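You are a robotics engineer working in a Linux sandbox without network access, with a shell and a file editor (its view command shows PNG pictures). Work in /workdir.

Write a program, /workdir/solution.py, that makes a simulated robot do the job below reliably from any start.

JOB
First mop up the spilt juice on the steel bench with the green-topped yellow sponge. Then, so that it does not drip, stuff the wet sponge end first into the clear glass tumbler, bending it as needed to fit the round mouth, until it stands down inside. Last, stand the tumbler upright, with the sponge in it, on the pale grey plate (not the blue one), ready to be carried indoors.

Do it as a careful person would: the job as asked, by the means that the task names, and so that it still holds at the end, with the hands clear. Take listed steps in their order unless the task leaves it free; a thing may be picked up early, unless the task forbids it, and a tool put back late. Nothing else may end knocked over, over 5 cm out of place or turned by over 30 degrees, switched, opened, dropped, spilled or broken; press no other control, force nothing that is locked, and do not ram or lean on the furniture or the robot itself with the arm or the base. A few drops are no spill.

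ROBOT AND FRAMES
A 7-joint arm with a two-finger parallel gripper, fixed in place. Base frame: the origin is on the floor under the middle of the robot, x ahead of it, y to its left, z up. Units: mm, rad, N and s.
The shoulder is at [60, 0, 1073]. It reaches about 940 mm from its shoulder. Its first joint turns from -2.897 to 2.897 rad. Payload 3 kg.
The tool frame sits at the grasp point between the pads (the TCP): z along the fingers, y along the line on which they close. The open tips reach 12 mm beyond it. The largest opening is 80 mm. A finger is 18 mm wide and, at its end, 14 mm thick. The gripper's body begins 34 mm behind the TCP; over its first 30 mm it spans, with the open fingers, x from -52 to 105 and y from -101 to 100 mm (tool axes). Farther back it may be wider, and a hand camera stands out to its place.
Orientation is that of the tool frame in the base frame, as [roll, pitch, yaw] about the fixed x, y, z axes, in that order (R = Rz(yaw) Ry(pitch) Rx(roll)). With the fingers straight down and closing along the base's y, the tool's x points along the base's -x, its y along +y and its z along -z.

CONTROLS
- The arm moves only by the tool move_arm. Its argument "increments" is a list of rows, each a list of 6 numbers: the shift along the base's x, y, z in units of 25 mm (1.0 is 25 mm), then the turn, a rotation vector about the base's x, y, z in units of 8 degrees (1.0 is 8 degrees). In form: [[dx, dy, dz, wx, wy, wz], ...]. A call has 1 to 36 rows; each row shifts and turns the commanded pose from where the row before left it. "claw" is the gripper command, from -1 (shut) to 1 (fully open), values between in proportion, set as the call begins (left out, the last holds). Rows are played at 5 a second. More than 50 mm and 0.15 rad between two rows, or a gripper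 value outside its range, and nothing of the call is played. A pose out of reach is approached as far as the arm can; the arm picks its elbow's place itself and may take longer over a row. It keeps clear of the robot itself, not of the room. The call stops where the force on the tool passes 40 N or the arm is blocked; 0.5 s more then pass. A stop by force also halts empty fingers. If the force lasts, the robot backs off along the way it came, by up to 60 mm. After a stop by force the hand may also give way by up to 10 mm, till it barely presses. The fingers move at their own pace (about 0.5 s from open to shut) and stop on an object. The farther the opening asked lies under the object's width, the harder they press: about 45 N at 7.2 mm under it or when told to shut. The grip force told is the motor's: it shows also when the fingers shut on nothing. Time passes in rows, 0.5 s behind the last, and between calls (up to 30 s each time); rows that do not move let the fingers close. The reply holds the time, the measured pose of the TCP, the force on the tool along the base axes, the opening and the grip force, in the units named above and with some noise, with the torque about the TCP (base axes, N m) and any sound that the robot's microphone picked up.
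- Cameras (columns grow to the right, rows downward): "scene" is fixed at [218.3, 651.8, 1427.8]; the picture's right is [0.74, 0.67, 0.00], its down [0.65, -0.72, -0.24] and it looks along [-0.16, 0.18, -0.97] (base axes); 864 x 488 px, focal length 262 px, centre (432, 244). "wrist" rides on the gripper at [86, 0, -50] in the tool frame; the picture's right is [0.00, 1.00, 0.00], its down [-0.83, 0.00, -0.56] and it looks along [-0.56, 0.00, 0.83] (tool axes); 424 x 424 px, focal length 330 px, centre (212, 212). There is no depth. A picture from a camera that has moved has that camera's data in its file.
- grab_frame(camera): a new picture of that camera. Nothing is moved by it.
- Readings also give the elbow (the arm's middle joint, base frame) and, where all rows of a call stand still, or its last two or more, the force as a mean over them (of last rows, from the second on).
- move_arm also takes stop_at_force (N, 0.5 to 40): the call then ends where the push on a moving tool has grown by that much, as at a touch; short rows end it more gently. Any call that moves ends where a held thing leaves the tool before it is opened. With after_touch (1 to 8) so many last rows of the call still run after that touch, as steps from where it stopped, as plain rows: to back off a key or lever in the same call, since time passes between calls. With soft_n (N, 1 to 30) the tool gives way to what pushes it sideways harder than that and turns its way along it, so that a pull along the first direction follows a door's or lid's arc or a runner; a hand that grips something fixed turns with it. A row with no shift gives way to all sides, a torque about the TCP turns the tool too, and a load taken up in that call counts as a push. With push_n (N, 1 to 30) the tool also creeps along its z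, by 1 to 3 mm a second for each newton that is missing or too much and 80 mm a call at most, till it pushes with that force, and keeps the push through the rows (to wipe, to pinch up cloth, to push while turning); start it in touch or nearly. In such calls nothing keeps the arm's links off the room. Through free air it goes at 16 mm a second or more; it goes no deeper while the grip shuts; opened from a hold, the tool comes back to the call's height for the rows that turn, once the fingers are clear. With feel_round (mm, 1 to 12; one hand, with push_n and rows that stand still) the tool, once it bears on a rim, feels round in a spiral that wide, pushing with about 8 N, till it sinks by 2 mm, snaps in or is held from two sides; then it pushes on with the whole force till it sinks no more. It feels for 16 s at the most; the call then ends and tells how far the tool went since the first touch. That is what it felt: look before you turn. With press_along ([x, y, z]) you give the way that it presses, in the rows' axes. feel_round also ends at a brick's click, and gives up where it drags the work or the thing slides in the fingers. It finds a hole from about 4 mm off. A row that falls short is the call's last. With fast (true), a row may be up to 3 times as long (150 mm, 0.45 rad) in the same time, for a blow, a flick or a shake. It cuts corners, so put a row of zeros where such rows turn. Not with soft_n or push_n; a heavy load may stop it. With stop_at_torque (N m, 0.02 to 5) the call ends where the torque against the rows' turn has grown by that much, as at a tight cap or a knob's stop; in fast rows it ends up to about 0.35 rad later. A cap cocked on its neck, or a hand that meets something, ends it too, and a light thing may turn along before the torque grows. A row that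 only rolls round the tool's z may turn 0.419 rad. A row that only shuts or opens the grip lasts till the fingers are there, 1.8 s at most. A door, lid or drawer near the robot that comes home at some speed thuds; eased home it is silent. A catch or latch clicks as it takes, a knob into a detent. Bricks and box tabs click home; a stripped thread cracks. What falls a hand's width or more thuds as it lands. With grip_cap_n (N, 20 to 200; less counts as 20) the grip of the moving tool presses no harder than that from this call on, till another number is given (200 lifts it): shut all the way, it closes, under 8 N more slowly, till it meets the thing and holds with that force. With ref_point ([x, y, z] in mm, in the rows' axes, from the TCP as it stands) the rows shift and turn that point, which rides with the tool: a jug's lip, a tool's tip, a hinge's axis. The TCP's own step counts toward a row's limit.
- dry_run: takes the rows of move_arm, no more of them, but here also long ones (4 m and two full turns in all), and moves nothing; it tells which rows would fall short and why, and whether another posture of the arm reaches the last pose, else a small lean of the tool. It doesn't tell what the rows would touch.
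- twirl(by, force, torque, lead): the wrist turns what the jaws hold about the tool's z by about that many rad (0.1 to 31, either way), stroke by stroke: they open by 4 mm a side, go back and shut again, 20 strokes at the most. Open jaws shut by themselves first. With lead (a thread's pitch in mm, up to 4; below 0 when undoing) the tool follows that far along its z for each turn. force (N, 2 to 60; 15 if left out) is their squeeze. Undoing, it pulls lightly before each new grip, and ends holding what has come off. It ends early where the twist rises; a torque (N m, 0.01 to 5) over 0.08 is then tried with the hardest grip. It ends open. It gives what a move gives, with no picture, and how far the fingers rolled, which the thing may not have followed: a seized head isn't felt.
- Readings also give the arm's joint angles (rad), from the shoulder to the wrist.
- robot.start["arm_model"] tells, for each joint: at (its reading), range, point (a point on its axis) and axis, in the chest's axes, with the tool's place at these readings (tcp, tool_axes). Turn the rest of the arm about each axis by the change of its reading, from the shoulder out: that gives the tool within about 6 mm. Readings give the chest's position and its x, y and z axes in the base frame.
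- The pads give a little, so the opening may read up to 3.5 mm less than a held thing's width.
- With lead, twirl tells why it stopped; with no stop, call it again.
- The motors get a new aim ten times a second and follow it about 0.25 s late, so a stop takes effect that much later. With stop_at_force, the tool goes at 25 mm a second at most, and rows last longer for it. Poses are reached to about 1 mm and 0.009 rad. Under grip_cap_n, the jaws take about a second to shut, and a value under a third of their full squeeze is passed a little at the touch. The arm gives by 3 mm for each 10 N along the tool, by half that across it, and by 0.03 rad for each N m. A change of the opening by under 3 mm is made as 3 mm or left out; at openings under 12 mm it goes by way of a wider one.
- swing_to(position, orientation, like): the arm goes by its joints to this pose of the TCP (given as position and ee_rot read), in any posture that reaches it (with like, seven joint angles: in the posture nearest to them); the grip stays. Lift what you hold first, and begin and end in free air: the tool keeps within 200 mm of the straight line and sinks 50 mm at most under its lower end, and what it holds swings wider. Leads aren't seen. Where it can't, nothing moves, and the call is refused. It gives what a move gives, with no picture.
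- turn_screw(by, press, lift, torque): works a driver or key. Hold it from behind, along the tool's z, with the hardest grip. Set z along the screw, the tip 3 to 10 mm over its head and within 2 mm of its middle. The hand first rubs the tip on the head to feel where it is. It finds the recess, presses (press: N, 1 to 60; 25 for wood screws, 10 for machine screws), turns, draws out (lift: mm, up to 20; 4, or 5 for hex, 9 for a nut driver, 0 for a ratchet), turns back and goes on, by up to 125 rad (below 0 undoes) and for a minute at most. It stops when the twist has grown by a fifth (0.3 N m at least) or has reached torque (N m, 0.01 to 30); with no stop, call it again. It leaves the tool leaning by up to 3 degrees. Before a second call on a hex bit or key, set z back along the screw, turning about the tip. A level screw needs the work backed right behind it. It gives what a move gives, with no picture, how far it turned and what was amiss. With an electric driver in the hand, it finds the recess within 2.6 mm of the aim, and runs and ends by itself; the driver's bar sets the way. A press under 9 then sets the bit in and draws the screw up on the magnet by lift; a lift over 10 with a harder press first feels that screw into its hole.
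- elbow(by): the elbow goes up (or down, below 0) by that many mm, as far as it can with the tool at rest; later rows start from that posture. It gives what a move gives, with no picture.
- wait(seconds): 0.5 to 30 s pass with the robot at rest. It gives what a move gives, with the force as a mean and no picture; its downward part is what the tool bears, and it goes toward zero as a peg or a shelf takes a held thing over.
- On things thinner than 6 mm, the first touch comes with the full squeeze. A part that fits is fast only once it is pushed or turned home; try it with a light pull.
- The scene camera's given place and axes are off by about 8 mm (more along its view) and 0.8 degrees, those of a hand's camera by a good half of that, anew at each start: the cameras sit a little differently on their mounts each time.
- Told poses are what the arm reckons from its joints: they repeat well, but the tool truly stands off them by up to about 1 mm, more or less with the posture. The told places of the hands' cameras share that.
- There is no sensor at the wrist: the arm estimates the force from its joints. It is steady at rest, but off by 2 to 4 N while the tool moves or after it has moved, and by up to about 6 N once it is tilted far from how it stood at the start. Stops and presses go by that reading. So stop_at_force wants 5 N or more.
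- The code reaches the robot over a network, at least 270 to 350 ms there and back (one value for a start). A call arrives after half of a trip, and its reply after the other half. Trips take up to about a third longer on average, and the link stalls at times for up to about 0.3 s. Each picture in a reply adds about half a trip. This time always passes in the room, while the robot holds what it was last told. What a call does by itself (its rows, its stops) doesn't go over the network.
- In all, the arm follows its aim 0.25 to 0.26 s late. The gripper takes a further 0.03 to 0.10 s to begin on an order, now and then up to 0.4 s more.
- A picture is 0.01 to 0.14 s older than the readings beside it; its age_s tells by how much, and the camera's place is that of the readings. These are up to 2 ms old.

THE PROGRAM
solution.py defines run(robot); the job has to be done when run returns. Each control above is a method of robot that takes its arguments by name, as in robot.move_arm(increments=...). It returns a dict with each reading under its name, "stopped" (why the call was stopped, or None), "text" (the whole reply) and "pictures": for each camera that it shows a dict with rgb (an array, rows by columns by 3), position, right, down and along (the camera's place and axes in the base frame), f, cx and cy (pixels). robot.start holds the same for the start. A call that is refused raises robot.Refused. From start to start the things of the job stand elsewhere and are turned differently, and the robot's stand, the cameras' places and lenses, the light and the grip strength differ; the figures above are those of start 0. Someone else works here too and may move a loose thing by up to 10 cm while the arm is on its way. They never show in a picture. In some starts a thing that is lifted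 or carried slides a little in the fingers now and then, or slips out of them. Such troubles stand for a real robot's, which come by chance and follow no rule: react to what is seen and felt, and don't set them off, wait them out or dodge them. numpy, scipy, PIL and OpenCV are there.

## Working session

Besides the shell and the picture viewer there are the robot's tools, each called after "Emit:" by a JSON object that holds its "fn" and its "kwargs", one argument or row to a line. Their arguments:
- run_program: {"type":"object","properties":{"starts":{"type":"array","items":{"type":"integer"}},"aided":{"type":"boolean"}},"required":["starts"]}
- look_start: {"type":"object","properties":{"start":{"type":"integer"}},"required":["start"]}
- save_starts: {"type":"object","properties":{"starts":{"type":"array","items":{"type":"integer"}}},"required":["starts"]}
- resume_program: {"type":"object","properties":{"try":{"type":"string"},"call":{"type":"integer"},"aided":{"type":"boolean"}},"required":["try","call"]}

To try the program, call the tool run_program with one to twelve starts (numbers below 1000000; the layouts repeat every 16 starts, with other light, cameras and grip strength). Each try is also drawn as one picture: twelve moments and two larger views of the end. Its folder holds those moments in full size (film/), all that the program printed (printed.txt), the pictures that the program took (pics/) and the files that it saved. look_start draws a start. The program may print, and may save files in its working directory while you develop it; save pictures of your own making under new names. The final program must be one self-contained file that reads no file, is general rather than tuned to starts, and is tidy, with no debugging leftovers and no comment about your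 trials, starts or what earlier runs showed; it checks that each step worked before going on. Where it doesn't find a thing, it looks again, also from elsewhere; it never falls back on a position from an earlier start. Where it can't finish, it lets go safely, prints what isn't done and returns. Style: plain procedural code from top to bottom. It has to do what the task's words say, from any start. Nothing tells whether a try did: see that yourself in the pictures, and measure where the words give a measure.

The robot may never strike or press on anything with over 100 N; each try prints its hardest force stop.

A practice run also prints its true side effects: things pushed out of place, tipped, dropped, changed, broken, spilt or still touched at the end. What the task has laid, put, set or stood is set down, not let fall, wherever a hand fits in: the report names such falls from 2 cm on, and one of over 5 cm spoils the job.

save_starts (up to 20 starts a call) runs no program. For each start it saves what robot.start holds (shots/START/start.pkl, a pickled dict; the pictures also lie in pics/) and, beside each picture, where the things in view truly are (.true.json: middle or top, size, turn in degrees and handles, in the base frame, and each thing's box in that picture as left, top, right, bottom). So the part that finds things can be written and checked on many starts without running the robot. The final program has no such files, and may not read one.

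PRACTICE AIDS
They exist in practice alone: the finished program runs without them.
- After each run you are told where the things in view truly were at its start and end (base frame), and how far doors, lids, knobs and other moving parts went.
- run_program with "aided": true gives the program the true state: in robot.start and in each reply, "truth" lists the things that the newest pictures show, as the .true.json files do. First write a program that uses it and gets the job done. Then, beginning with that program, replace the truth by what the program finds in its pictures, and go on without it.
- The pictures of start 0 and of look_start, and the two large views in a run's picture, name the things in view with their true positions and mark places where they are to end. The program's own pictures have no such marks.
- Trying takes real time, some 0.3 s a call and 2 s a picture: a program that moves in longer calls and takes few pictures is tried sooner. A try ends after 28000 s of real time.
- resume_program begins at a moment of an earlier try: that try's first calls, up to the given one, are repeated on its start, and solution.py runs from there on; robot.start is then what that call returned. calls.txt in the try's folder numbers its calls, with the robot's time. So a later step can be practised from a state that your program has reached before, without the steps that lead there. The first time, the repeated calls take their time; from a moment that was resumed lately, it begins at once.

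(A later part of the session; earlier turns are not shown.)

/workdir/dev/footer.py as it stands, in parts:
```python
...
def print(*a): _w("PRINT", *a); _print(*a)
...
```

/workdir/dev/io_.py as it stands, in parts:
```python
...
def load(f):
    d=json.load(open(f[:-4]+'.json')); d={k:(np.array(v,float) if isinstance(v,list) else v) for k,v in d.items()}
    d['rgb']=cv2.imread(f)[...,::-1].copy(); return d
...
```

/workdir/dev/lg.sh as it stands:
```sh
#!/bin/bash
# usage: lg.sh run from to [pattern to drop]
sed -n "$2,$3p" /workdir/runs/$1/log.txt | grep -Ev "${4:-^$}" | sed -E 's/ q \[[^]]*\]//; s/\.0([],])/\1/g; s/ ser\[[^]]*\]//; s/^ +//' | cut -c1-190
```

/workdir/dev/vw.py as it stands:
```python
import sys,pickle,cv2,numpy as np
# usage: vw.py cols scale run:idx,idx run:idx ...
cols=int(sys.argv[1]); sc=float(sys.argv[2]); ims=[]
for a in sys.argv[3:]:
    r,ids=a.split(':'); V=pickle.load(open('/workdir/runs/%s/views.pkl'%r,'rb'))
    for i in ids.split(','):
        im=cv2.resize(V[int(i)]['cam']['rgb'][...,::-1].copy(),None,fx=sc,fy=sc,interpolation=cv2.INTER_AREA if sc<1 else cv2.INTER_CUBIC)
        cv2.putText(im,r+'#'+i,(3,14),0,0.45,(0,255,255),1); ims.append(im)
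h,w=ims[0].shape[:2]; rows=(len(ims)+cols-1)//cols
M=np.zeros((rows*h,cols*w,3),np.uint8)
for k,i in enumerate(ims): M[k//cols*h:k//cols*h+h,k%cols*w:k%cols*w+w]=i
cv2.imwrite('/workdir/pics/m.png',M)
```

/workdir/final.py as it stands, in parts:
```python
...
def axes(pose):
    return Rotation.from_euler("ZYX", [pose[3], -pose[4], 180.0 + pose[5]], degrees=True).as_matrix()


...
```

Emit:
{"fn": "run_program", "kwargs": {
  "starts": [14,15,16,17,18,19,20,21,22,23,40,43],
  "aided": true
}}

```text
start 14: the program ran to its end; ended at 544 s after 244 calls; force stops 0; side effects: none; picture: runs/013_start14/film.png
truly, at the start (base frame, mm): sponge middle [399.0, 517.0, 876.0]; glass top [360.0, 663.0, 872.0], turned 28.0 degrees; tumbler middle [360.0, 663.0, 906.0], turned 28.0 degrees; serving plate middle [39.0, 851.0, 872.0], turned -7.0 degrees
truly, at the end (base frame, mm): sponge middle [40.0, 853.0, 926.0]; glass top [41.0, 852.0, 878.0], turned 53.0 degrees; tumbler middle [41.0, 852.0, 912.0], turned 53.0 degrees; serving plate middle [39.0, 851.0, 872.0], turned -7.0 degrees; smoker box lid middle [380.0, 786.0, 908.0], turned to -0.0 degrees (shut 0.0, open 110.0); wood chunk bowl middle [280.0, 990.0, 894.0], turned 0.0 degrees; smoker box middle [380.0, 790.0, 883.0], turned 0.0 degrees
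truly, parts that move: smoker box lid turns from 0 (shut) to 110 (open) degrees: -0 at the start, -0 to -0 on the way, -0 at the end; left bench drawer slides from 0 (shut) to 380 (open) mm: 0 at the start, 0 to 0 on the way, 0 at the end; right bench drawer slides from 0 (shut) to 380 (open) mm: 0 at the start, 0 to 0 on the way, 0 at the end
Setback: the views of the tumbler do not agree
Setback: the views of the tumbler do not agree
Setback: the arm did not get there: out of reach
Setback: the views of the tumbler do not agree
Setback: the arm did not get there: out of reach
Done: the juice is mopped up and the tumbler stands on the grey plate with the sponge in it.

start 15: the program ran to its end; ended at 202 s after 83 calls; force stops 0; side effects: none; picture: runs/013_start15/film.png
truly, at the start (base frame, mm): sponge middle [577.0, 598.0, 876.0]; glass top [327.0, 608.0, 872.0], turned 69.0 degrees; tumbler middle [327.0, 608.0, 906.0], turned 69.0 degrees; serving plate middle [59.0, 815.0, 872.0], turned 106.0 degrees
truly, at the end (base frame, mm): sponge middle [56.0, 815.0, 926.0]; tumbler middle [56.0, 814.0, 912.0], turned 29.0 degrees; serving plate middle [59.0, 815.0, 872.0], turned 106.0 degrees
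truly, parts that move: smoker box lid turns from 0 (shut) to 110 (open) degrees: -0 at the start, -0 to -0 on the way, -0 at the end; left bench drawer slides from 0 (shut) to 380 (open) mm: 0 at the start, 0 to 0 on the way, 0 at the end
Done: the juice is mopped up and the tumbler stands on the grey plate with the sponge in it.

start 16: the program ran to its end; ended at 204 s after 83 calls; force stops 0; side effects: none; picture: runs/013_start16/film.png
truly, at the start (base frame, mm): sponge middle [598.0, 578.0, 876.0]; glass top [285.0, 437.0, 872.0], turned -97.0 degrees; tumbler middle [285.0, 437.0, 906.0], turned -97.0 degrees; serving plate middle [8.0, 771.0, 872.0], turned 78.0 degrees; smoker box lid middle [380.0, 736.0, 908.0], turned to -0.0 degrees (shut 0.0, open 110.0)
truly, at the end (base frame, mm): sponge middle [6.0, 766.0, 926.0]; tumbler middle [6.0, 765.0, 912.0], turned -122.0 degrees; serving plate middle [8.0, 771.0, 872.0], turned 78.0 degrees
truly, parts that move: smoker box lid turns from 0 (shut) to 110 (open) degrees: -0 at the start, -0 to -0 on the way, -0 at the end; left bench drawer slides from 0 (shut) to 380 (open) mm: 0 at the start, 0 to 0 on the way, 0 at the end
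Done: the juice is mopped up and the tumbler stands on the grey plate with the sponge in it.

start 17: the program ran to its end; ended at 208 s after 84 calls; force stops 0; side effects: none; picture: runs/013_start17/film.png
truly, at the start (base frame, mm): sponge middle [564.0, 498.0, 876.0]; glass top [450.0, 626.0, 872.0], turned -25.0 degrees; tumbler middle [450.0, 626.0, 906.0], turned -25.0 degrees; serving plate middle [147.0, 737.0, 872.0], turned -178.0 degrees
truly, at the end (base frame, mm): sponge middle [144.0, 736.0, 926.0]; tumbler middle [144.0, 735.0, 912.0], turned -58.0 degrees; serving plate middle [147.0, 737.0, 872.0], turned -178.0 degrees
truly, parts that move: smoker box lid turns from 0 (shut) to 110 (open) degrees: -0 at the start, -0 to -0 on the way, -0 at the end; left bench drawer slides from 0 (shut) to 380 (open) mm: 0 at the start, 0 to 0 on the way, 0 at the end
Done: the juice is mopped up and the tumbler stands on the grey plate with the sponge in it.

start 18: the program ran to its end; ended at 205 s after 84 calls; force stops 0; side effects: none; picture: runs/013_start18/film.png
truly, at the start (base frame, mm): sponge middle [543.0, 576.0, 876.0]; glass top [393.0, 611.0, 872.0], turned 97.0 degrees; tumbler middle [393.0, 611.0, 906.0], turned 97.0 degrees; serving plate middle [80.0, 700.0, 872.0], turned 0.0 degrees
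truly, at the end (base frame, mm): sponge middle [81.0, 700.0, 926.0]; tumbler middle [82.0, 700.0, 912.0], turned 75.0 degrees; serving plate middle [80.0, 700.0, 872.0], turned 0.0 degrees
truly, parts that move: smoker box lid turns from 0 (shut) to 110 (open) degrees: -0 at the start, -0 to -0 on the way, -0 at the end
Done: the juice is mopped up and the tumbler stands on the grey plate with the sponge in it.

start 19: the program ran to its end; ended at 205 s after 82 calls; force stops 0; side effects: none; picture: runs/013_start19/film.png
truly, at the start (base frame, mm): sponge middle [314.0, 533.0, 876.0]; tumbler middle [428.0, 614.0, 906.0], turned 179.0 degrees; serving plate middle [77.0, 857.0, 872.0], turned 85.0 degrees
truly, at the end (base frame, mm): sponge middle [78.0, 855.0, 926.0]; tumbler middle [78.0, 855.0, 912.0], turned -73.0 degrees; serving plate middle [77.0, 857.0, 872.0], turned 86.0 degrees; hickory chunk middle [315.0, 990.0, 898.0], turned 90.0 degrees; water jug middle [60.0, 1140.0, 965.0], turned -40.0 degrees; hickory chunk middle [330.0, 975.0, 878.0], turned 0.0 degrees; wood chunk bowl middle [330.0, 990.0, 894.0], turned 0.0 degrees; smoker box lid middle [430.0, 786.0, 908.0], turned to -0.0 degrees (shut 0.0, open 110.0); hickory chunk middle [345.0, 991.0, 898.0], turned 90.0 degrees
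truly, parts that move: smoker box lid turns from 0 (shut) to 110 (open) degrees: -0 at the start, -0 to -0 on the way, -0 at the end; left bench drawer slides from 0 (shut) to 380 (open) mm: 0 at the start, 0 to 0 on the way, 0 at the end
Done: the juice is mopped up and the tumbler stands on the grey plate with the sponge in it.

start 20: the program ran to its end; ended at 197 s after 82 calls; force stops 0; side effects: none; picture: runs/013_start20/film.png
truly, at the start (base frame, mm): sponge middle [423.0, 507.0, 876.0]; glass top [298.0, 565.0, 872.0], turned 67.0 degrees; tumbler middle [298.0, 565.0, 906.0], turned 67.0 degrees; serving plate middle [60.0, 731.0, 872.0], turned 4.0 degrees
truly, at the end (base frame, mm): sponge middle [60.0, 732.0, 926.0]; tumbler middle [60.0, 731.0, 912.0], turned 32.0 degrees; serving plate middle [60.0, 731.0, 872.0], turned 4.0 degrees
truly, parts that move: smoker box lid turns from 0 (shut) to 110 (open) degrees: -0 at the start, -0 to -0 on the way, -0 at the end
Done: the juice is mopped up and the tumbler stands on the grey plate with the sponge in it.

start 21: the program ran to its end; ended at 209 s after 84 calls; force stops 0; side effects: none; picture: runs/013_start21/film.png
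truly, at the start (base frame, mm): sponge middle [556.0, 620.0, 876.0]; glass top [377.0, 679.0, 872.0], turned 138.0 degrees; tumbler middle [377.0, 679.0, 906.0], turned 138.0 degrees; serving plate middle [80.0, 800.0, 872.0], turned 0.0 degrees
truly, at the end (base frame, mm): sponge middle [78.0, 801.0, 926.0]; glass top [78.0, 801.0, 878.0], turned 102.0 degrees; tumbler middle [78.0, 801.0, 912.0], turned 102.0 degrees; serving plate middle [80.0, 800.0, 872.0], turned 0.0 degrees
truly, parts that move: smoker box lid turns from 0 (shut) to 110 (open) degrees: -0 at the start, -0 to -0 on the way, -0 at the end; left bench drawer slides from 0 (shut) to 380 (open) mm: 0 at the start, 0 to 0 on the way, 0 at the end; right bench drawer slides from 0 (shut) to 380 (open) mm: 0 at the start, 0 to 0 on the way, 0 at the end
Done: the juice is mopped up and the tumbler stands on the grey plate with the sponge in it.

start 22: the program ran to its end; ended at 281 s after 119 calls; force stops 0; side effects: none; picture: runs/013_start22/film.png
truly, at the start (base frame, mm): sponge middle [492.0, 497.0, 876.0]; glass top [367.0, 534.0, 872.0], turned 69.0 degrees; tumbler middle [367.0, 534.0, 906.0], turned 69.0 degrees; serving plate middle [-6.0, 745.0, 872.0], turned 0.0 degrees
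truly, at the end (base frame, mm): sponge middle [-7.0, 744.0, 926.0]; tumbler middle [-7.0, 744.0, 912.0], turned 40.0 degrees; serving plate middle [-6.0, 745.0, 872.0], turned 0.0 degrees
truly, parts that move: smoker box lid turns from 0 (shut) to 110 (open) degrees: -0 at the start, -0 to -0 on the way, -0 at the end
Setback: the tumbler slipped out of the fingers
Setback: the tumbler slipped out of the fingers
Setback: the tumbler slipped out of the fingers
Done: the juice is mopped up and the tumbler stands on the grey plate with the sponge in it.

start 23: the program ran to its end; ended at 182 s after 82 calls; force stops 0; side effects: none; picture: runs/013_start23/film.png
truly, at the start (base frame, mm): sponge middle [404.0, 573.0, 876.0]; glass top [282.0, 518.0, 872.0], turned -130.0 degrees; tumbler middle [282.0, 518.0, 906.0], turned -130.0 degrees; serving plate middle [45.0, 747.0, 872.0], turned -93.0 degrees
truly, at the end (base frame, mm): sponge middle [47.0, 747.0, 926.0]; tumbler middle [47.0, 747.0, 912.0], turned -154.0 degrees; serving plate middle [45.0, 747.0, 872.0], turned -93.0 degrees
truly, parts that move: smoker box lid turns from 0 (shut) to 110 (open) degrees: -0 at the start, -0 to -0 on the way, -0 at the end; left bench drawer slides from 0 (shut) to 380 (open) mm: 0 at the start, 0 to 0 on the way, 0 at the end
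Done: the juice is mopped up and the tumbler stands on the grey plate with the sponge in it.

start 40: the program ran to its end; ended at 203 s after 82 calls; force stops 0; side effects: none; picture: runs/013_start40/film.png
truly, at the start (base frame, mm): sponge middle [685.0, 610.0, 876.0]; glass top [355.0, 621.0, 872.0], turned 174.0 degrees; tumbler middle [355.0, 621.0, 906.0], turned 174.0 degrees; serving plate middle [76.0, 821.0, 872.0], turned 169.0 degrees; smoker box lid middle [430.0, 786.0, 908.0], turned to -0.0 degrees (shut 0.0, open 110.0); left bench drawer middle [300.0, 687.0, 736.0], slid to 0.0 (shut 0.0, open 380.0); smoker box middle [430.0, 790.0, 883.0], turned 0.0 degrees
truly, at the end (base frame, mm): sponge middle [79.0, 818.0, 926.0]; glass top [79.0, 817.0, 878.0], turned 143.0 degrees; tumbler middle [79.0, 817.0, 912.0], turned 143.0 degrees; serving plate middle [76.0, 821.0, 872.0], turned 169.0 degrees; smoker box lid middle [430.0, 786.0, 908.0], turned to -0.0 degrees (shut 0.0, open 110.0)
truly, parts that move: smoker box lid turns from 0 (shut) to 110 (open) degrees: -0 at the start, -0 to -0 on the way, -0 at the end; left bench drawer slides from 0 (shut) to 380 (open) mm: 0 at the start, 0 to 0 on the way, 0 at the end
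Done: the juice is mopped up and the tumbler stands on the grey plate with the sponge in it.

start 43: the program ran to its end; ended at 204 s after 84 calls; force stops 0; side effects: none; picture: runs/013_start43/film.png
truly, at the start (base frame, mm): sponge middle [619.0, 624.0, 876.0]; glass top [462.0, 532.0, 872.0], turned 146.0 degrees; tumbler middle [462.0, 532.0, 906.0], turned 146.0 degrees; serving plate middle [63.0, 835.0, 872.0], turned -169.0 degrees
truly, at the end (base frame, mm): sponge middle [65.0, 833.0, 926.0]; glass top [66.0, 832.0, 878.0], turned 176.0 degrees; tumbler middle [66.0, 832.0, 912.0], turned 176.0 degrees; serving plate middle [63.0, 835.0, 872.0], turned -169.0 degrees
truly, parts that move: smoker box lid turns from 0 (shut) to 110 (open) degrees: -0 at the start, -0 to -0 on the way, -0 at the end; left bench drawer slides from 0 (shut) to 380 (open) mm: 0 at the start, 0 to 0 on the way, 0 at the end; right bench drawer slides from 0 (shut) to 380 (open) mm: 0 at the start, 0 to 0 on the way, 0 at the end
Done: the juice is mopped up and the tumbler stands on the grey plate with the sponge in it.
```

```bash
cd /workdir; python3 dev/sm.py 13 | cut -c1-260; dev/lg.sh 013_start14 1 60 "None$"
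```

```text
013_start14 (L14) t=544.3 clar 0.94 0.89 0.84 0.80 0.78 top 985.5 966.9 970.6 juice []
    hand 81/-0/0 81/-1/2 82/-1/1 | short 2.83 3.93
    72 PRINT Setback: the views of the tumbler do not agree
    145 PRINT Setback: the views of the tumbler do not agree
    181 PRINT Setback: the arm did not get there: out of reach
    254 PRINT Setback: the views of the tumbler do not agree
    298 PRINT Setback: the arm did not get there: out of reach
013_start15 (L15) t=201.5 clar 0.93 0.88 0.90 0.90 0.84 top 987.6 966.1 974.1 juice []
    hand 81/-0/0 81/-1/2 81/-1/1 | short 2.72
013_start16 (L0) t=203.4 clar 0.96 0.89 0.92 0.93 0.95 top 986.7 965.1 973.8 juice []
    hand 82/1/0 83/0/1 82/-0/0 | short 
013_start17 (L1) t=208.1 clar 0.95 0.90 0.93 0.86 0.76 top 982.9 962.1 974.7 juice []
    hand 80/-0/0 81/0/1 81/2/-1 | short 3.19
013_start18 (L2) t=204.7 clar 0.94 0.83 0.88 0.84 0.74 top 987.0 961.2 971.0 juice []
    hand 79/-0/0 80/1/1 79/1/0 | short 
013_start19 (L3) t=204.4 clar 0.95 0.86 0.95 0.93 0.37 top 983.5 962.0 968.1 juice []
    hand 80/-1/0 81/-0/1 81/0/-1 | short 
013_start20 (L4) t=196.7 clar 0.93 0.89 0.92 0.90 0.98 top 986.8 965.8 971.6 juice []
    hand 80/-1/0 81/-2/2 80/-2/1 | short 
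013_start21 (L5) t=208.9 clar 0.96 0.90 0.93 0.88 0.77 top 985.3 963.4 968.9 juice []
    hand 81/0/0 82/1/2 82/1/1 | short 6.67
013_start22 (L6) t=281.1 clar 0.95 0.90 0.94 0.88 0.93 0.92 0.93 0.96 top 985.1 962.5 963.1 963.9 963.8 973.4 juice []
    hand 82/-0/0 82/-1/1 82/-1/1 | short 3.01
    138 c72 move_arm n=32 t=173.9 [313.2, 510.7, 982.5] | stopped in row 9: the held thing left the tool; the commanded pose is now the measured one  
    139 PRINT Setback: the tumbler slipped out of the fingers
    144 MOVED tum [367. 534. 906.] -> [348. 517. 906.]
    164 c85 move_arm n=31 t=205.7 [364.2, 482.9, 985.3] | stopped in row 5: the held thing left the tool; the commanded pose is now the measured one  
    165 PRINT Setback: the tumbler slipped out of the fingers
    190 c98 move_arm n=32 t=233.7 [357.2, 484.4, 984.2] | stopped in row 6: the held thing left the tool; the commanded pose is now the measured one  
    191 PRINT Setback: the tumbler slipped out of the fingers
    196 MOVED tum [347. 516. 906.] -> [350. 502. 906.]
013_start23 (L7) t=182.3 clar 0.95 0.88 0.90 0.90 0.97 top 986.7 966.9 975.2 juice []
    hand 79/0/0 80/-0/2 80/-1/1 | short 
013_start40 (L8) t=202.6 clar 0.95 0.89 0.92 0.92 0.96 top 984.5 964.3 971.8 juice []
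    hand 82/-1/0 83/0/2 83/1/1 | short 3.35
013_start43 (L11) t=203.6 clar 0.96 0.92 0.93 0.92 0.97 top 983.9 963.4 971.0 juice []
    hand 82/-0/0 83/1/2 82/1/-1 | short 3.91
> survey t=0.0 
c1 move_arm n=16 t=4.0 [14.6, 519, 1214] az-85 tl10 F [0.2, 1.4, 0.2] op 80.0 gf 0.1   
c2 look #0 spo[399, 517, 876] tum[360, 663, 906]
= find_plate view#0 {centre:[35.9, 851.3, 884], score:0.94}
= find_spill view#0 {centre:[91.4, 529.8, 860], score:1.00, hue:0.46}
c3 move_arm n=10 t=8.4 [262.9, 501.8, 1214.1] az-112 tl10 F [-1.8, 2.2, 0.3] op 80.0 gf 0.0   
c4 look #1 spo[399, 517, 876] tum[360, 663, 906]
= find_rim view#1 {centre:[356.7, 663.6, 951], radius:38.62, score:0.76}
= find_sponge view#1 {centre:[397, 520.1, 875], az:52.32, size:[92.5, 62.5, 30], score:0.84}
= find_spill view#1 {centre:[92.9, 528.6, 860], score:1.00, hue:0.46}
c5 move_arm n=9 t=12.7 [468.3, 453.4, 1214.5] az-132 tl5 F [-2, 2.4, -0.1] op 80.0 gf 0.0   
c6 look #2 spo[399, 517, 876] tum[360, 663, 906]
= find_rim view#2 {centre:[358.4, 661.5, 951], radius:38.50, score:0.63}
= find_plate view#2 {centre:[559.5, 808.6, 884], score:0.35}
= find_sponge view#2 {centre:[399.3, 517.9, 875], az:52.16, size:[92.5, 62.5, 30], score:0.88}
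> calibrate t=12.7 
> locate t=12.7 (rim)
c7 move_arm n=18 t=18.8 [307.6, 685.6, 1067.1] az-24 tl27 F [-1.2, 0.7, 1.8] op 80.0 gf 0.1   
c8 look #3 spo[399, 517, 876] tum[360, 663, 906]
= find_rim view#3 {centre:[359.3, 663.7, 951], radius:37.12, score:0.93}
c9 move_arm n=16 t=23.7 [351.4, 643, 1122] az-114 tl-6 F [-1.1, 1.5, -1.5] op 80.0 gf 0.1   
c10 look #4 spo[399, 517, 876] tum[360, 663, 906]
= find_rim view#4 {centre:[359.8, 663.9, 951], radius:38.46, score:0.73}
c11 move_arm n=11 t=27.4 [316.3, 665.3, 1069.4] az-54 tl7 F [0.3, 0, 1.2] op 80.0 gf 0.1   
c12 look #5 spo[399, 517, 876] tum[360, 663, 906]
= find_rim view#5 {centre:[358.7, 664.3, 951], radius:37.22, score:0.67}
c13 move_arm n=11 t=31.1 [292.9, 696.1, 1101.2] az6 tl20 F [-0.8, -1.5, 2.3] op 80.0 gf 0.0   
c14 look #6 spo[399, 517, 876] tum[360, 663, 906]
= find_rim view#6 {centre:[359.5, 663.3, 951], radius:36.90, score:1.00}
c15 move_arm n=11 t=34.7 [347.7, 636.6, 1069.4] az66 tl24 F [-1.9, 1.4, 0.7] op 80.0 gf 0.1   
c16 look #7 spo[399, 517, 876] tum[360, 663, 906]
= find_rim view#7 {centre:[359.5, 662.7, 951], radius:36.82, score:0.83}
= fit_mount  ([2.2, -0.8, -5.7, -0.2, -0.6, 0.4], [359.9, 662.9, 950.9], 0.98)
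> locate t=34.7 (rim)
c17 move_arm n=7 t=37.6 [316.2, 632.4, 1067.4] az36 tl27 F [-0.7, 0, 2] op 80.0 gf 0.0   
c18 look #8 spo[399, 517, 876] tum[360, 663, 906]
= find_rim view#8 {centre:[359.2, 662.9, 951], radius:37.09, score:0.90}
c19 move_arm n=24 t=44.0 [350.8, 643.3, 1122.8] az-115 tl-6 F [-0.2, 2.2, -0.2] op 80.0 gf 0.1   
c20 look #9 spo[399, 517, 876] tum[360, 663, 906]
= find_rim view#9 {centre:[359.6, 663.9, 951], radius:38.40, score:0.79}
c21 move_arm n=11 t=47.7 [316.2, 664.7, 1071] az-54 tl8 F [0.5, 2.2, 1.3] op 80.0 gf 0.0   
c22 look #10 spo[399, 517, 876] tum[360, 663, 906]
= find_rim view#10 {centre:[358.5, 664, 951], radius:37.25, score:0.57}
c23 move_arm n=11 t=51.4 [292.1, 695.2, 1102.4] az6 tl20 F [0.7, -0.6, 0.2] op 80.0 gf 0.1   
c24 look #11 spo[399, 517, 876] tum[360, 663, 906]
= find_rim view#11 {centre:[359.2, 663.2, 951], radius:36.91, score:1.00}
c25 move_arm n=11 t=55.0 [346.9, 635.5, 1069.8] az66 tl24 F [-1.5, -0.6, 1] op 80.0 gf 0.1   
c26 look #12 spo[399, 517, 876] tum[360, 663, 906]
= find_rim view#12 {centre:[359.6, 662.7, 951], radius:36.83, score:0.82}
= fit_mount  ([1.2, -0.2, -5.7, -0.1, -0.3, 0.3], [359.7, 662.9, 950.9], 0.95)
> locate t=55.0 (rim)
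c27 move_arm n=7 t=58.0 [315.2, 631.4, 1068.6] az36 tl27 F [0, -0.2, 0.9] op 80.0 gf 0.0   
c28 look #13 spo[399, 517, 876] tum[360, 663, 906]
= find_rim view#13 {centre:[359, 663, 951], radius:37.09, score:0.98}
c29 move_arm n=24 t=64.5 [350.2, 642.7, 1123.3] az-115 tl-6 F [-2.5, 0.8, 0.4] op 80.0 gf 0.0   
c30 look #14 spo[399, 517, 876] tum[360, 663, 906]
```

```bash
cd /workdir && dev/lg.sh 013_start22 130 222 "find_|locate|sponge_in|let_go|plan" | cut -c1-150; grep -B2 "out of reach$" runs/013_start14/log.txt | cut -c1-520; python3 dev/vw.py 4 0.75 013_start14:3,4,5,7
```

```text
c68 look #24 spo[367, 534, 920] tum[367, 534, 906]
= ring_clarity view#24 0.88
c69 move_arm n=18 t=167.6 [387.1, 501.2, 941.6] az-147 tl-0 F [0.2, -2.3, 0.7] op 15.8 gf 0.0   
= lower_to  -0.29
c70 move_arm n=3 t=169.1 [385.7, 502.6, 942] az-147 tl-0 F [-0.1, -3.1, 0.7] op 15.8 gf 0.0   
c71 move_arm n=6 t=171.3 [385.7, 502.7, 941.9] az-147 tl-0 F [-2.7, -0.6, 0] op 5.0 gf 31.1   
= take_tumbler  (-1, 0)
> carry_to_plate t=171.3 
c72 move_arm n=32 t=173.9 [313.2, 510.7, 982.5] az-153 tl-0 F [-0.6, -1.5, 1.1] op 0.0 gf 24.4 stopped in row 9: the held thing left the tool; the com
PRINT Setback: the tumbler slipped out of the fingers
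c73 move_arm n=4 t=175.5 [313, 510.5, 1004.2] az-153 tl0 F [-0.8, 1.1, -0.7] op 0.0 gf 24.3   
c74 move_arm n=32 t=182.8 [-51.2, 713.3, 1201.8] az35 tl27 F [-2.6, 0.6, -0.8] op 0.0 gf 23.9   
c75 look #25 spo[348, 517, 920] tum[348, 517, 906]
c76 move_arm n=14 t=187.1 [264.9, 534.5, 1068.1] az-26 tl27 F [0.5, 0.4, -0.5] op 0.0 gf 24.9   
c77 look #26 spo[348, 517, 920] tum[348, 517, 906]
c78 move_arm n=7 t=190.2 [319.7, 562.5, 1068.2] az-59 tl27 F [-0.2, 0.2, -0.9] op 0.0 gf 24.3   
c79 look #27 spo[348, 517, 920] tum[348, 517, 906]
> take_tumbler t=190.2 
c80 move_arm n=18 t=195.4 [365.4, 482.1, 1005.7] az27 tl-0 F [-0.2, 1.4, 0.3] op 15.8 gf 0.1   
c81 look #28 spo[348, 517, 920] tum[348, 517, 906]
= ring_clarity view#28 0.93
c82 move_arm n=18 t=200.4 [365.7, 481.3, 943.4] az27 tl-0 F [-0.5, -0.4, 2] op 15.8 gf 0.1   
= lower_to  1.51
c83 move_arm n=3 t=201.9 [364.3, 482.3, 943.1] az27 tl-0 F [-1, 0.2, 1.9] op 15.8 gf 0.0   
c84 move_arm n=6 t=204.1 [364.4, 482.2, 943.6] az27 tl-0 F [-0.3, 0, 2.7] op 4.7 gf 30.6   
= take_tumbler  (1, 0)
> carry_to_plate t=204.1 
c85 move_arm n=31 t=205.7 [364.2, 482.9, 985.3] az27 tl-0 F [-0.8, -2.1, -0.1] op 0.0 gf 24.3 stopped in row 5: the held thing left the tool; the comm
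PRINT Setback: the tumbler slipped out of the fingers
c86 move_arm n=4 t=207.3 [363.7, 482.5, 1004.1] az27 tl-0 F [-0.8, -1.4, 0.4] op 0.0 gf 24.4   
c87 move_arm n=17 t=211.6 [-27.3, 695.6, 1200.6] az65 tl27 F [-0.7, -1.2, 0] op 0.0 gf 24.0   
c88 look #29 spo[346, 516, 920] tum[347, 516, 906]
c89 move_arm n=15 t=216.0 [310.7, 484.4, 1068.2] az-3 tl27 F [-0.4, 1.4, 0.2] op 0.0 gf 24.1   
c90 look #30 spo[346, 516, 920] tum[347, 516, 906]
c91 move_arm n=6 t=218.7 [299.2, 541.9, 1067.9] az-29 tl27 F [-0.6, 1, -1] op 0.0 gf 24.8   
c92 look #31 spo[346, 516, 920] tum[347, 516, 906]
> take_tumbler t=218.7 
c93 move_arm n=14 t=223.1 [366.3, 481.3, 1005.4] az29 tl0 F [-1, 1.3, -0.7] op 15.8 gf 0.0   
c94 look #32 spo[346, 516, 920] tum[347, 516, 906]
= ring_clarity view#32 0.92
c95 move_arm n=18 t=228.1 [366.4, 481.4, 943.3] az29 tl0 F [0.5, -2.2, 3.4] op 15.8 gf 0.1   
= lower_to  1.41
c96 move_arm n=3 t=229.5 [365.1, 483, 943.2] az29 tl0 F [-0.2, -0.1, 0.5] op 15.8 gf 0.1   
c97 move_arm n=6 t=231.8 [365.3, 483.1, 943.3] az29 tl0 F [-0.9, 0, 2.3] op 4.3 gf 31.2   
= take_tumbler  (1, 0)
> carry_to_plate t=231.8 
c98 move_arm n=32 t=233.7 [357.2, 484.4, 984.2] az28 tl-0 F [-3.7, -1.4, -0.3] op 0.0 gf 24.4 stopped in row 6: the held thing left the tool; the comm
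PRINT Setback: the tumbler slipped out of the fingers
c99 move_arm n=4 t=235.3 [356.9, 484.5, 1004.1] az28 tl-0 F [-1.4, -1.3, -0.2] op 0.0 gf 24.3   
c100 move_arm n=17 t=239.6 [-29.3, 696.2, 1200.9] az65 tl27 F [-1.5, 0.3, 0] op 0.0 gf 24.2   
c101 look #33 spo[350, 502, 920] tum[350, 502, 906]
c102 move_arm n=15 t=244.1 [303, 486.1, 1068.7] az-2 tl27 F [-1, 1.9, 0.8] op 0.0 gf 24.0   
c103 look #34 spo[350, 502, 920] tum[350, 502, 906]
> take_tumbler t=244.1 
c104 move_arm n=10 t=247.5 [358.6, 464, 1005.6] az13 tl-0 F [-2.6, -0.2, 0.8] op 15.8 gf 0.1   
c105 look #35 spo[350, 502, 920] tum[350, 502, 906]
= ring_clarity view#35 0.93
c106 move_arm n=18 t=252.5 [358.5, 464, 943.4] az13 tl-0 F [-1, -0.4, 1.3] op 15.8 gf 0.1   
= lower_to  1.51
c107 move_arm n=3 t=254.0 [357.9, 465.5, 942.5] az13 tl-0 F [-0.4, -1.7, 1.3] op 15.8 gf 0.0   
c108 move_arm n=6 t=256.3 [358.2, 465.9, 943.4] az13 tl-0 F [-0.4, -2.7, 2.2] op 4.7 gf 30.9   
= take_tumbler  (1, 0)
> carry_to_plate t=256.3 
c109 move_arm n=31 t=263.3 [-4.5, 707, 983.6] az6 tl-0 F [-0.1, -1.8, -1.6] op 4.7 gf 30.9   
c110 look #36 spo[-8, 744, 959] tum[-8, 743, 946] tilt1
= ring_clarity view#36 0.96
c111 move_arm n=12 t=267.1 [-4.2, 707.3, 949.4] az6 tl-0 F [-1.2, -3.1, 3.8] op 4.7 gf 31.1   
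= lower_to  3.01
c112 move_arm n=4 t=269.2 [-3.9, 707, 950.2] az6 tl-0 F [-3, -1.5, 1.8] op 15.5 gf 0.0   
c113 move_arm n=7 t=271.4 [-4, 707.2, 981.8] az5 tl-0 F [-0.6, -0.2, 0] op 15.8 gf 0.1   
c114 move_arm n=3 t=272.9 [-4.3, 707.4, 1004.9] az5 tl-0 F [-2.3, 0.7, -1.9] op 15.8 gf 0.0   
c115 move_arm n=11 t=276.0 [-52.2, 713.2, 1200.8] az35 tl27 F [-0.3, 0.6, -1.3] op 15.8 gf 0.0   
 = find_rim view#42 {centre:[359.2, 663.5, 951.0], radius:36.94, score:0.99}
 c87 move_arm n=11 t=187.2 [344.1, 635.5, 1075.0] az66 tl24 F [-1.3, 1.8, 1.9] op 80.0 gf 0.1 q [0.2, 0.5, 1.0, 1.8, -0.6, 0.7, -2.8]   
PRINT Setback: the arm did not get there: out of reach
--
  = find_rim view#69 {centre:[359.2, 663.1, 951.0], radius:37.08, score:1.00}
 c142 move_arm n=24 t=307.8 [344.8, 640.9, 1127.0] az-114 tl-6 F [-2.7, 2.4, -0.1] op 80.0 gf 0.0 q [0.6, 0.5, 0.7, 1.4, -0.4, 1.3, 0.2]   
PRINT Setback: the arm did not get there: out of reach
```

View /workdir/pics/m.png

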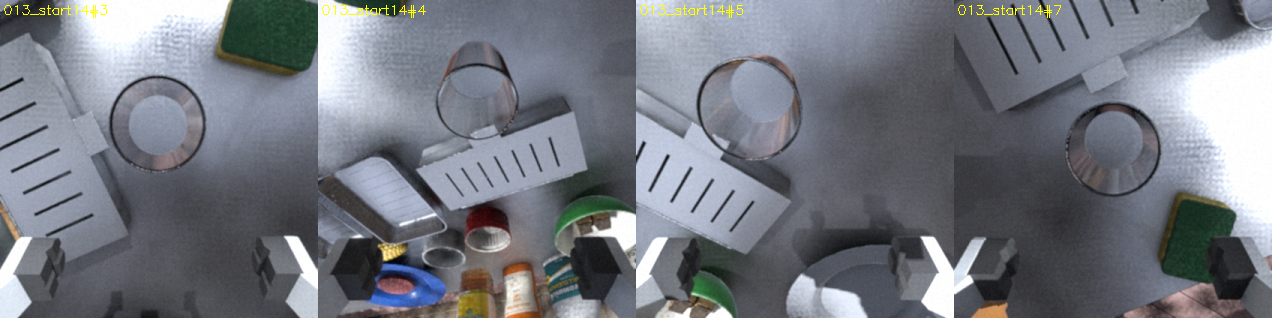

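```bash
cd /workdir && python3 - <<'E'
import sys,pickle,numpy as np
sys.path.insert(0,'/workdir'); import final as F
from scipy.spatial.transform import Rotation as R
np.set_printoptions(linewidth=200,suppress=True)
for r in ('013_start14','013_start22','013_start17'):
    V=pickle.load(open('runs/%s/views.pkl'%r,'rb'))
    D=np.array([np.r_[v['state']['pose'][:3]-v['state']['aim'][:3],R.from_matrix(F.axes(v['state']['pose'])@F.axes(v['state']['aim']).T).as_rotvec(degrees=True)] for v in V])
    print(r); print(D[:46:1 if len(D)<40 else 2].T.round(1))
E
```

```text
013_start14
[[ 0.   0.2  1.2  0.5  0.8  0.9  0.2  0.3 -0.7 -0.2  0.  -0.1 -0.2 -1.3 -2.2 -2.7 -2.7 -3.6 -3.2 -2.9 -1.8 -2.8  0. ]
 [ 1.   0.1 -0.6  0.3  0.3 -0.2  0.1 -0.3  0.   0.5 -0.3  0.4  0.   0.3 -0.6 -0.2 -0.5 -1.1  0.4  0.2  0.1 -0.3  0.1]
 [-1.  -0.5 -0.5 -0.1 -0.2  1.1  1.4  0.8  1.9  2.8  3.   2.7  3.5  3.7  3.3  4.   4.   4.4  6.   6.1  5.4  6.1  0.7]
 [-0.1  0.  -0.  -0.1 -0.   0.   0.3 -0.3  0.1 -0.2 -0.4 -0.   0.2  0.3 -0.1  0.2 -0.2  0.1 -0.2 -0.3 -0.4  0.1 -0.3]
 [-0.1  0.   0.2 -0.2 -0.3 -0.4 -0.2  0.1  0.1 -0.3 -0.1 -0.1 -0.1 -0.1 -0.2 -0.2 -0.  -0.5 -0.4  0.1 -0.4 -0.1  0.2]
 [ 0.   0.1 -0.  -0.1 -0.2  0.   0.1 -0.3 -0.2  0.  -0.   0.2  0.3 -0.1 -0.1 -0.1 -0.  -0.1  0.2  0.1  0.3  0.3  0.2]]
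013_start22
[[-0.8  0.3  0.1 -0.8 -0.3 -0.7 -1.3 -1.1 -1.5 -1.  -1.4 -2.8 -2.1 -1.4 -2.1 -1.9 -2.5 -2.5 -0.7 -1.3 -1.8 -1.4 -1.5 -1.  -1.8 -0.1  0.1 -0.4 -0.4  0.1  0.5  0.2  1.1  0.4 -0.2  0.1 -0.7 -1.1 -0.6]
 [-0.3 -0.4 -0.4  0.4  0.   0.9  0.  -0.3 -0.6  0.1  0.2  0.6  0.4  0.2  1.2  1.1  0.8  0.8  0.4  0.1  0.6 -0.1  0.1  0.7  1.1 -0.  -0.2 -0.1  0.6  0.  -0.6  0.2  0.3  0.7  0.3  0.4  0.4 -0.1  0.2]
 [ 0.4  0.6 -0.3 -0.  -0.1  0.3 -0.4 -0.3 -0.4  0.1  0.4  0.5  0.2 -0.3  0.1  0.4 -0.3 -0.3 -0.4 -0.2 -1.5 -1.8 -1.7 -0.8 -0.5  1.3  0.6  0.7  1.5  0.1  0.7  0.4  1.2  0.4  1.2  1.4 -0.3  0.3 -0.3]
 [-0.2  0.2 -0.1  0.1  0.1  0.  -0.2  0.2  0.1 -0.1 -0.1 -0.1  0.1  0.  -0.1 -0.1 -0.1 -0.1 -0.1 -0.2 -0.  -0.  -0.1 -0.   0.2  0.1  0.  -0.3  0.  -0.   0.  -0.1  0.1 -0.2  0.   0.2 -0.  -0.1  0. ]
 [-0.1  0.3  0.2 -0.   0.2  0.2 -0.1 -0.2  0.1  0.2 -0.1 -0.2 -0.   0.1 -0.1 -0.  -0.1 -0.1 -0.2 -0.2 -0.1  0.1 -0.3  0.1 -0.  -0.   0.2  0.1  0.2  0.1  0.2  0.1 -0.2 -0.1  0.1  0.  -0.   0.   0.1]
 [ 0.3  0.   0.3  0.1  0.  -0.   0.2  0.3 -0.1 -0.1  0.1  0.1  0.2  0.   0.1  0.2  0.2  0.2  0.2  0.2 -0.   0.3 -0.1  0.1  0.2 -0.1  0.1  0.  -0.2 -0.1 -0.3 -0.2  0.1 -0.2 -0.2  0.1  0.3  0.1  0.1]]
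013_start17
[[-0.3 -0.3  0.5 -0.3  0.5  0.2  0.1 -0.3 -0.4 -0.2  0.3  0.9  0.1  0.8  0.6  0.3  0.9  0.9  0.  -0.3 -0.3  0.   0.1  0.6  0.7  0.1  0.6  1.6]
 [ 0.4 -0.2 -0.4  0.4 -0.   0.1 -0.   0.2 -0.6  0.3  0.2 -0.   0.5  0.1  1.1  0.6  0.6  0.6 -0.2  0.9  0.2  0.3  0.1  1.   0.5  1.4  0.  -0.7]
 [ 0.1 -0.3 -0.7  0.3 -0.2  0.2  0.7  1.   0.2  0.2  0.5  0.3 -0.7 -0.9 -0.8 -1.5 -1.6 -1.6 -1.3 -2.2 -1.5 -2.1 -2.5 -2.9 -1.9 -1.  -0.8 -1.9]
 [-0.   0.2  0.   0.  -0.1  0.1 -0.2 -0.1 -0.   0.1 -0.1 -0.  -0.2 -0.2  0.1  0.1  0.   0.  -0.1 -0.1  0.2  0.1 -0.   0.1 -0.  -0.   0.1  0.2]
 [-0.1 -0.1 -0.3  0.2  0.1  0.  -0.2 -0.1 -0.3 -0.1  0.1 -0.1  0.1  0.  -0.  -0.   0.1  0.1 -0.1 -0.1 -0.1  0.1  0.   0.2 -0.  -0.1 -0.  -0. ]
 [ 0.1  0.2  0.1 -0.2 -0.1 -0.   0.1  0.1 -0.2 -0.1 -0.2  0.1 -0.   0.   0.2  0.1  0.1  0.1  0.1  0.1  0.   0.2  0.4  0.1  0.2  0.2 -0.1 -0. ]]
```

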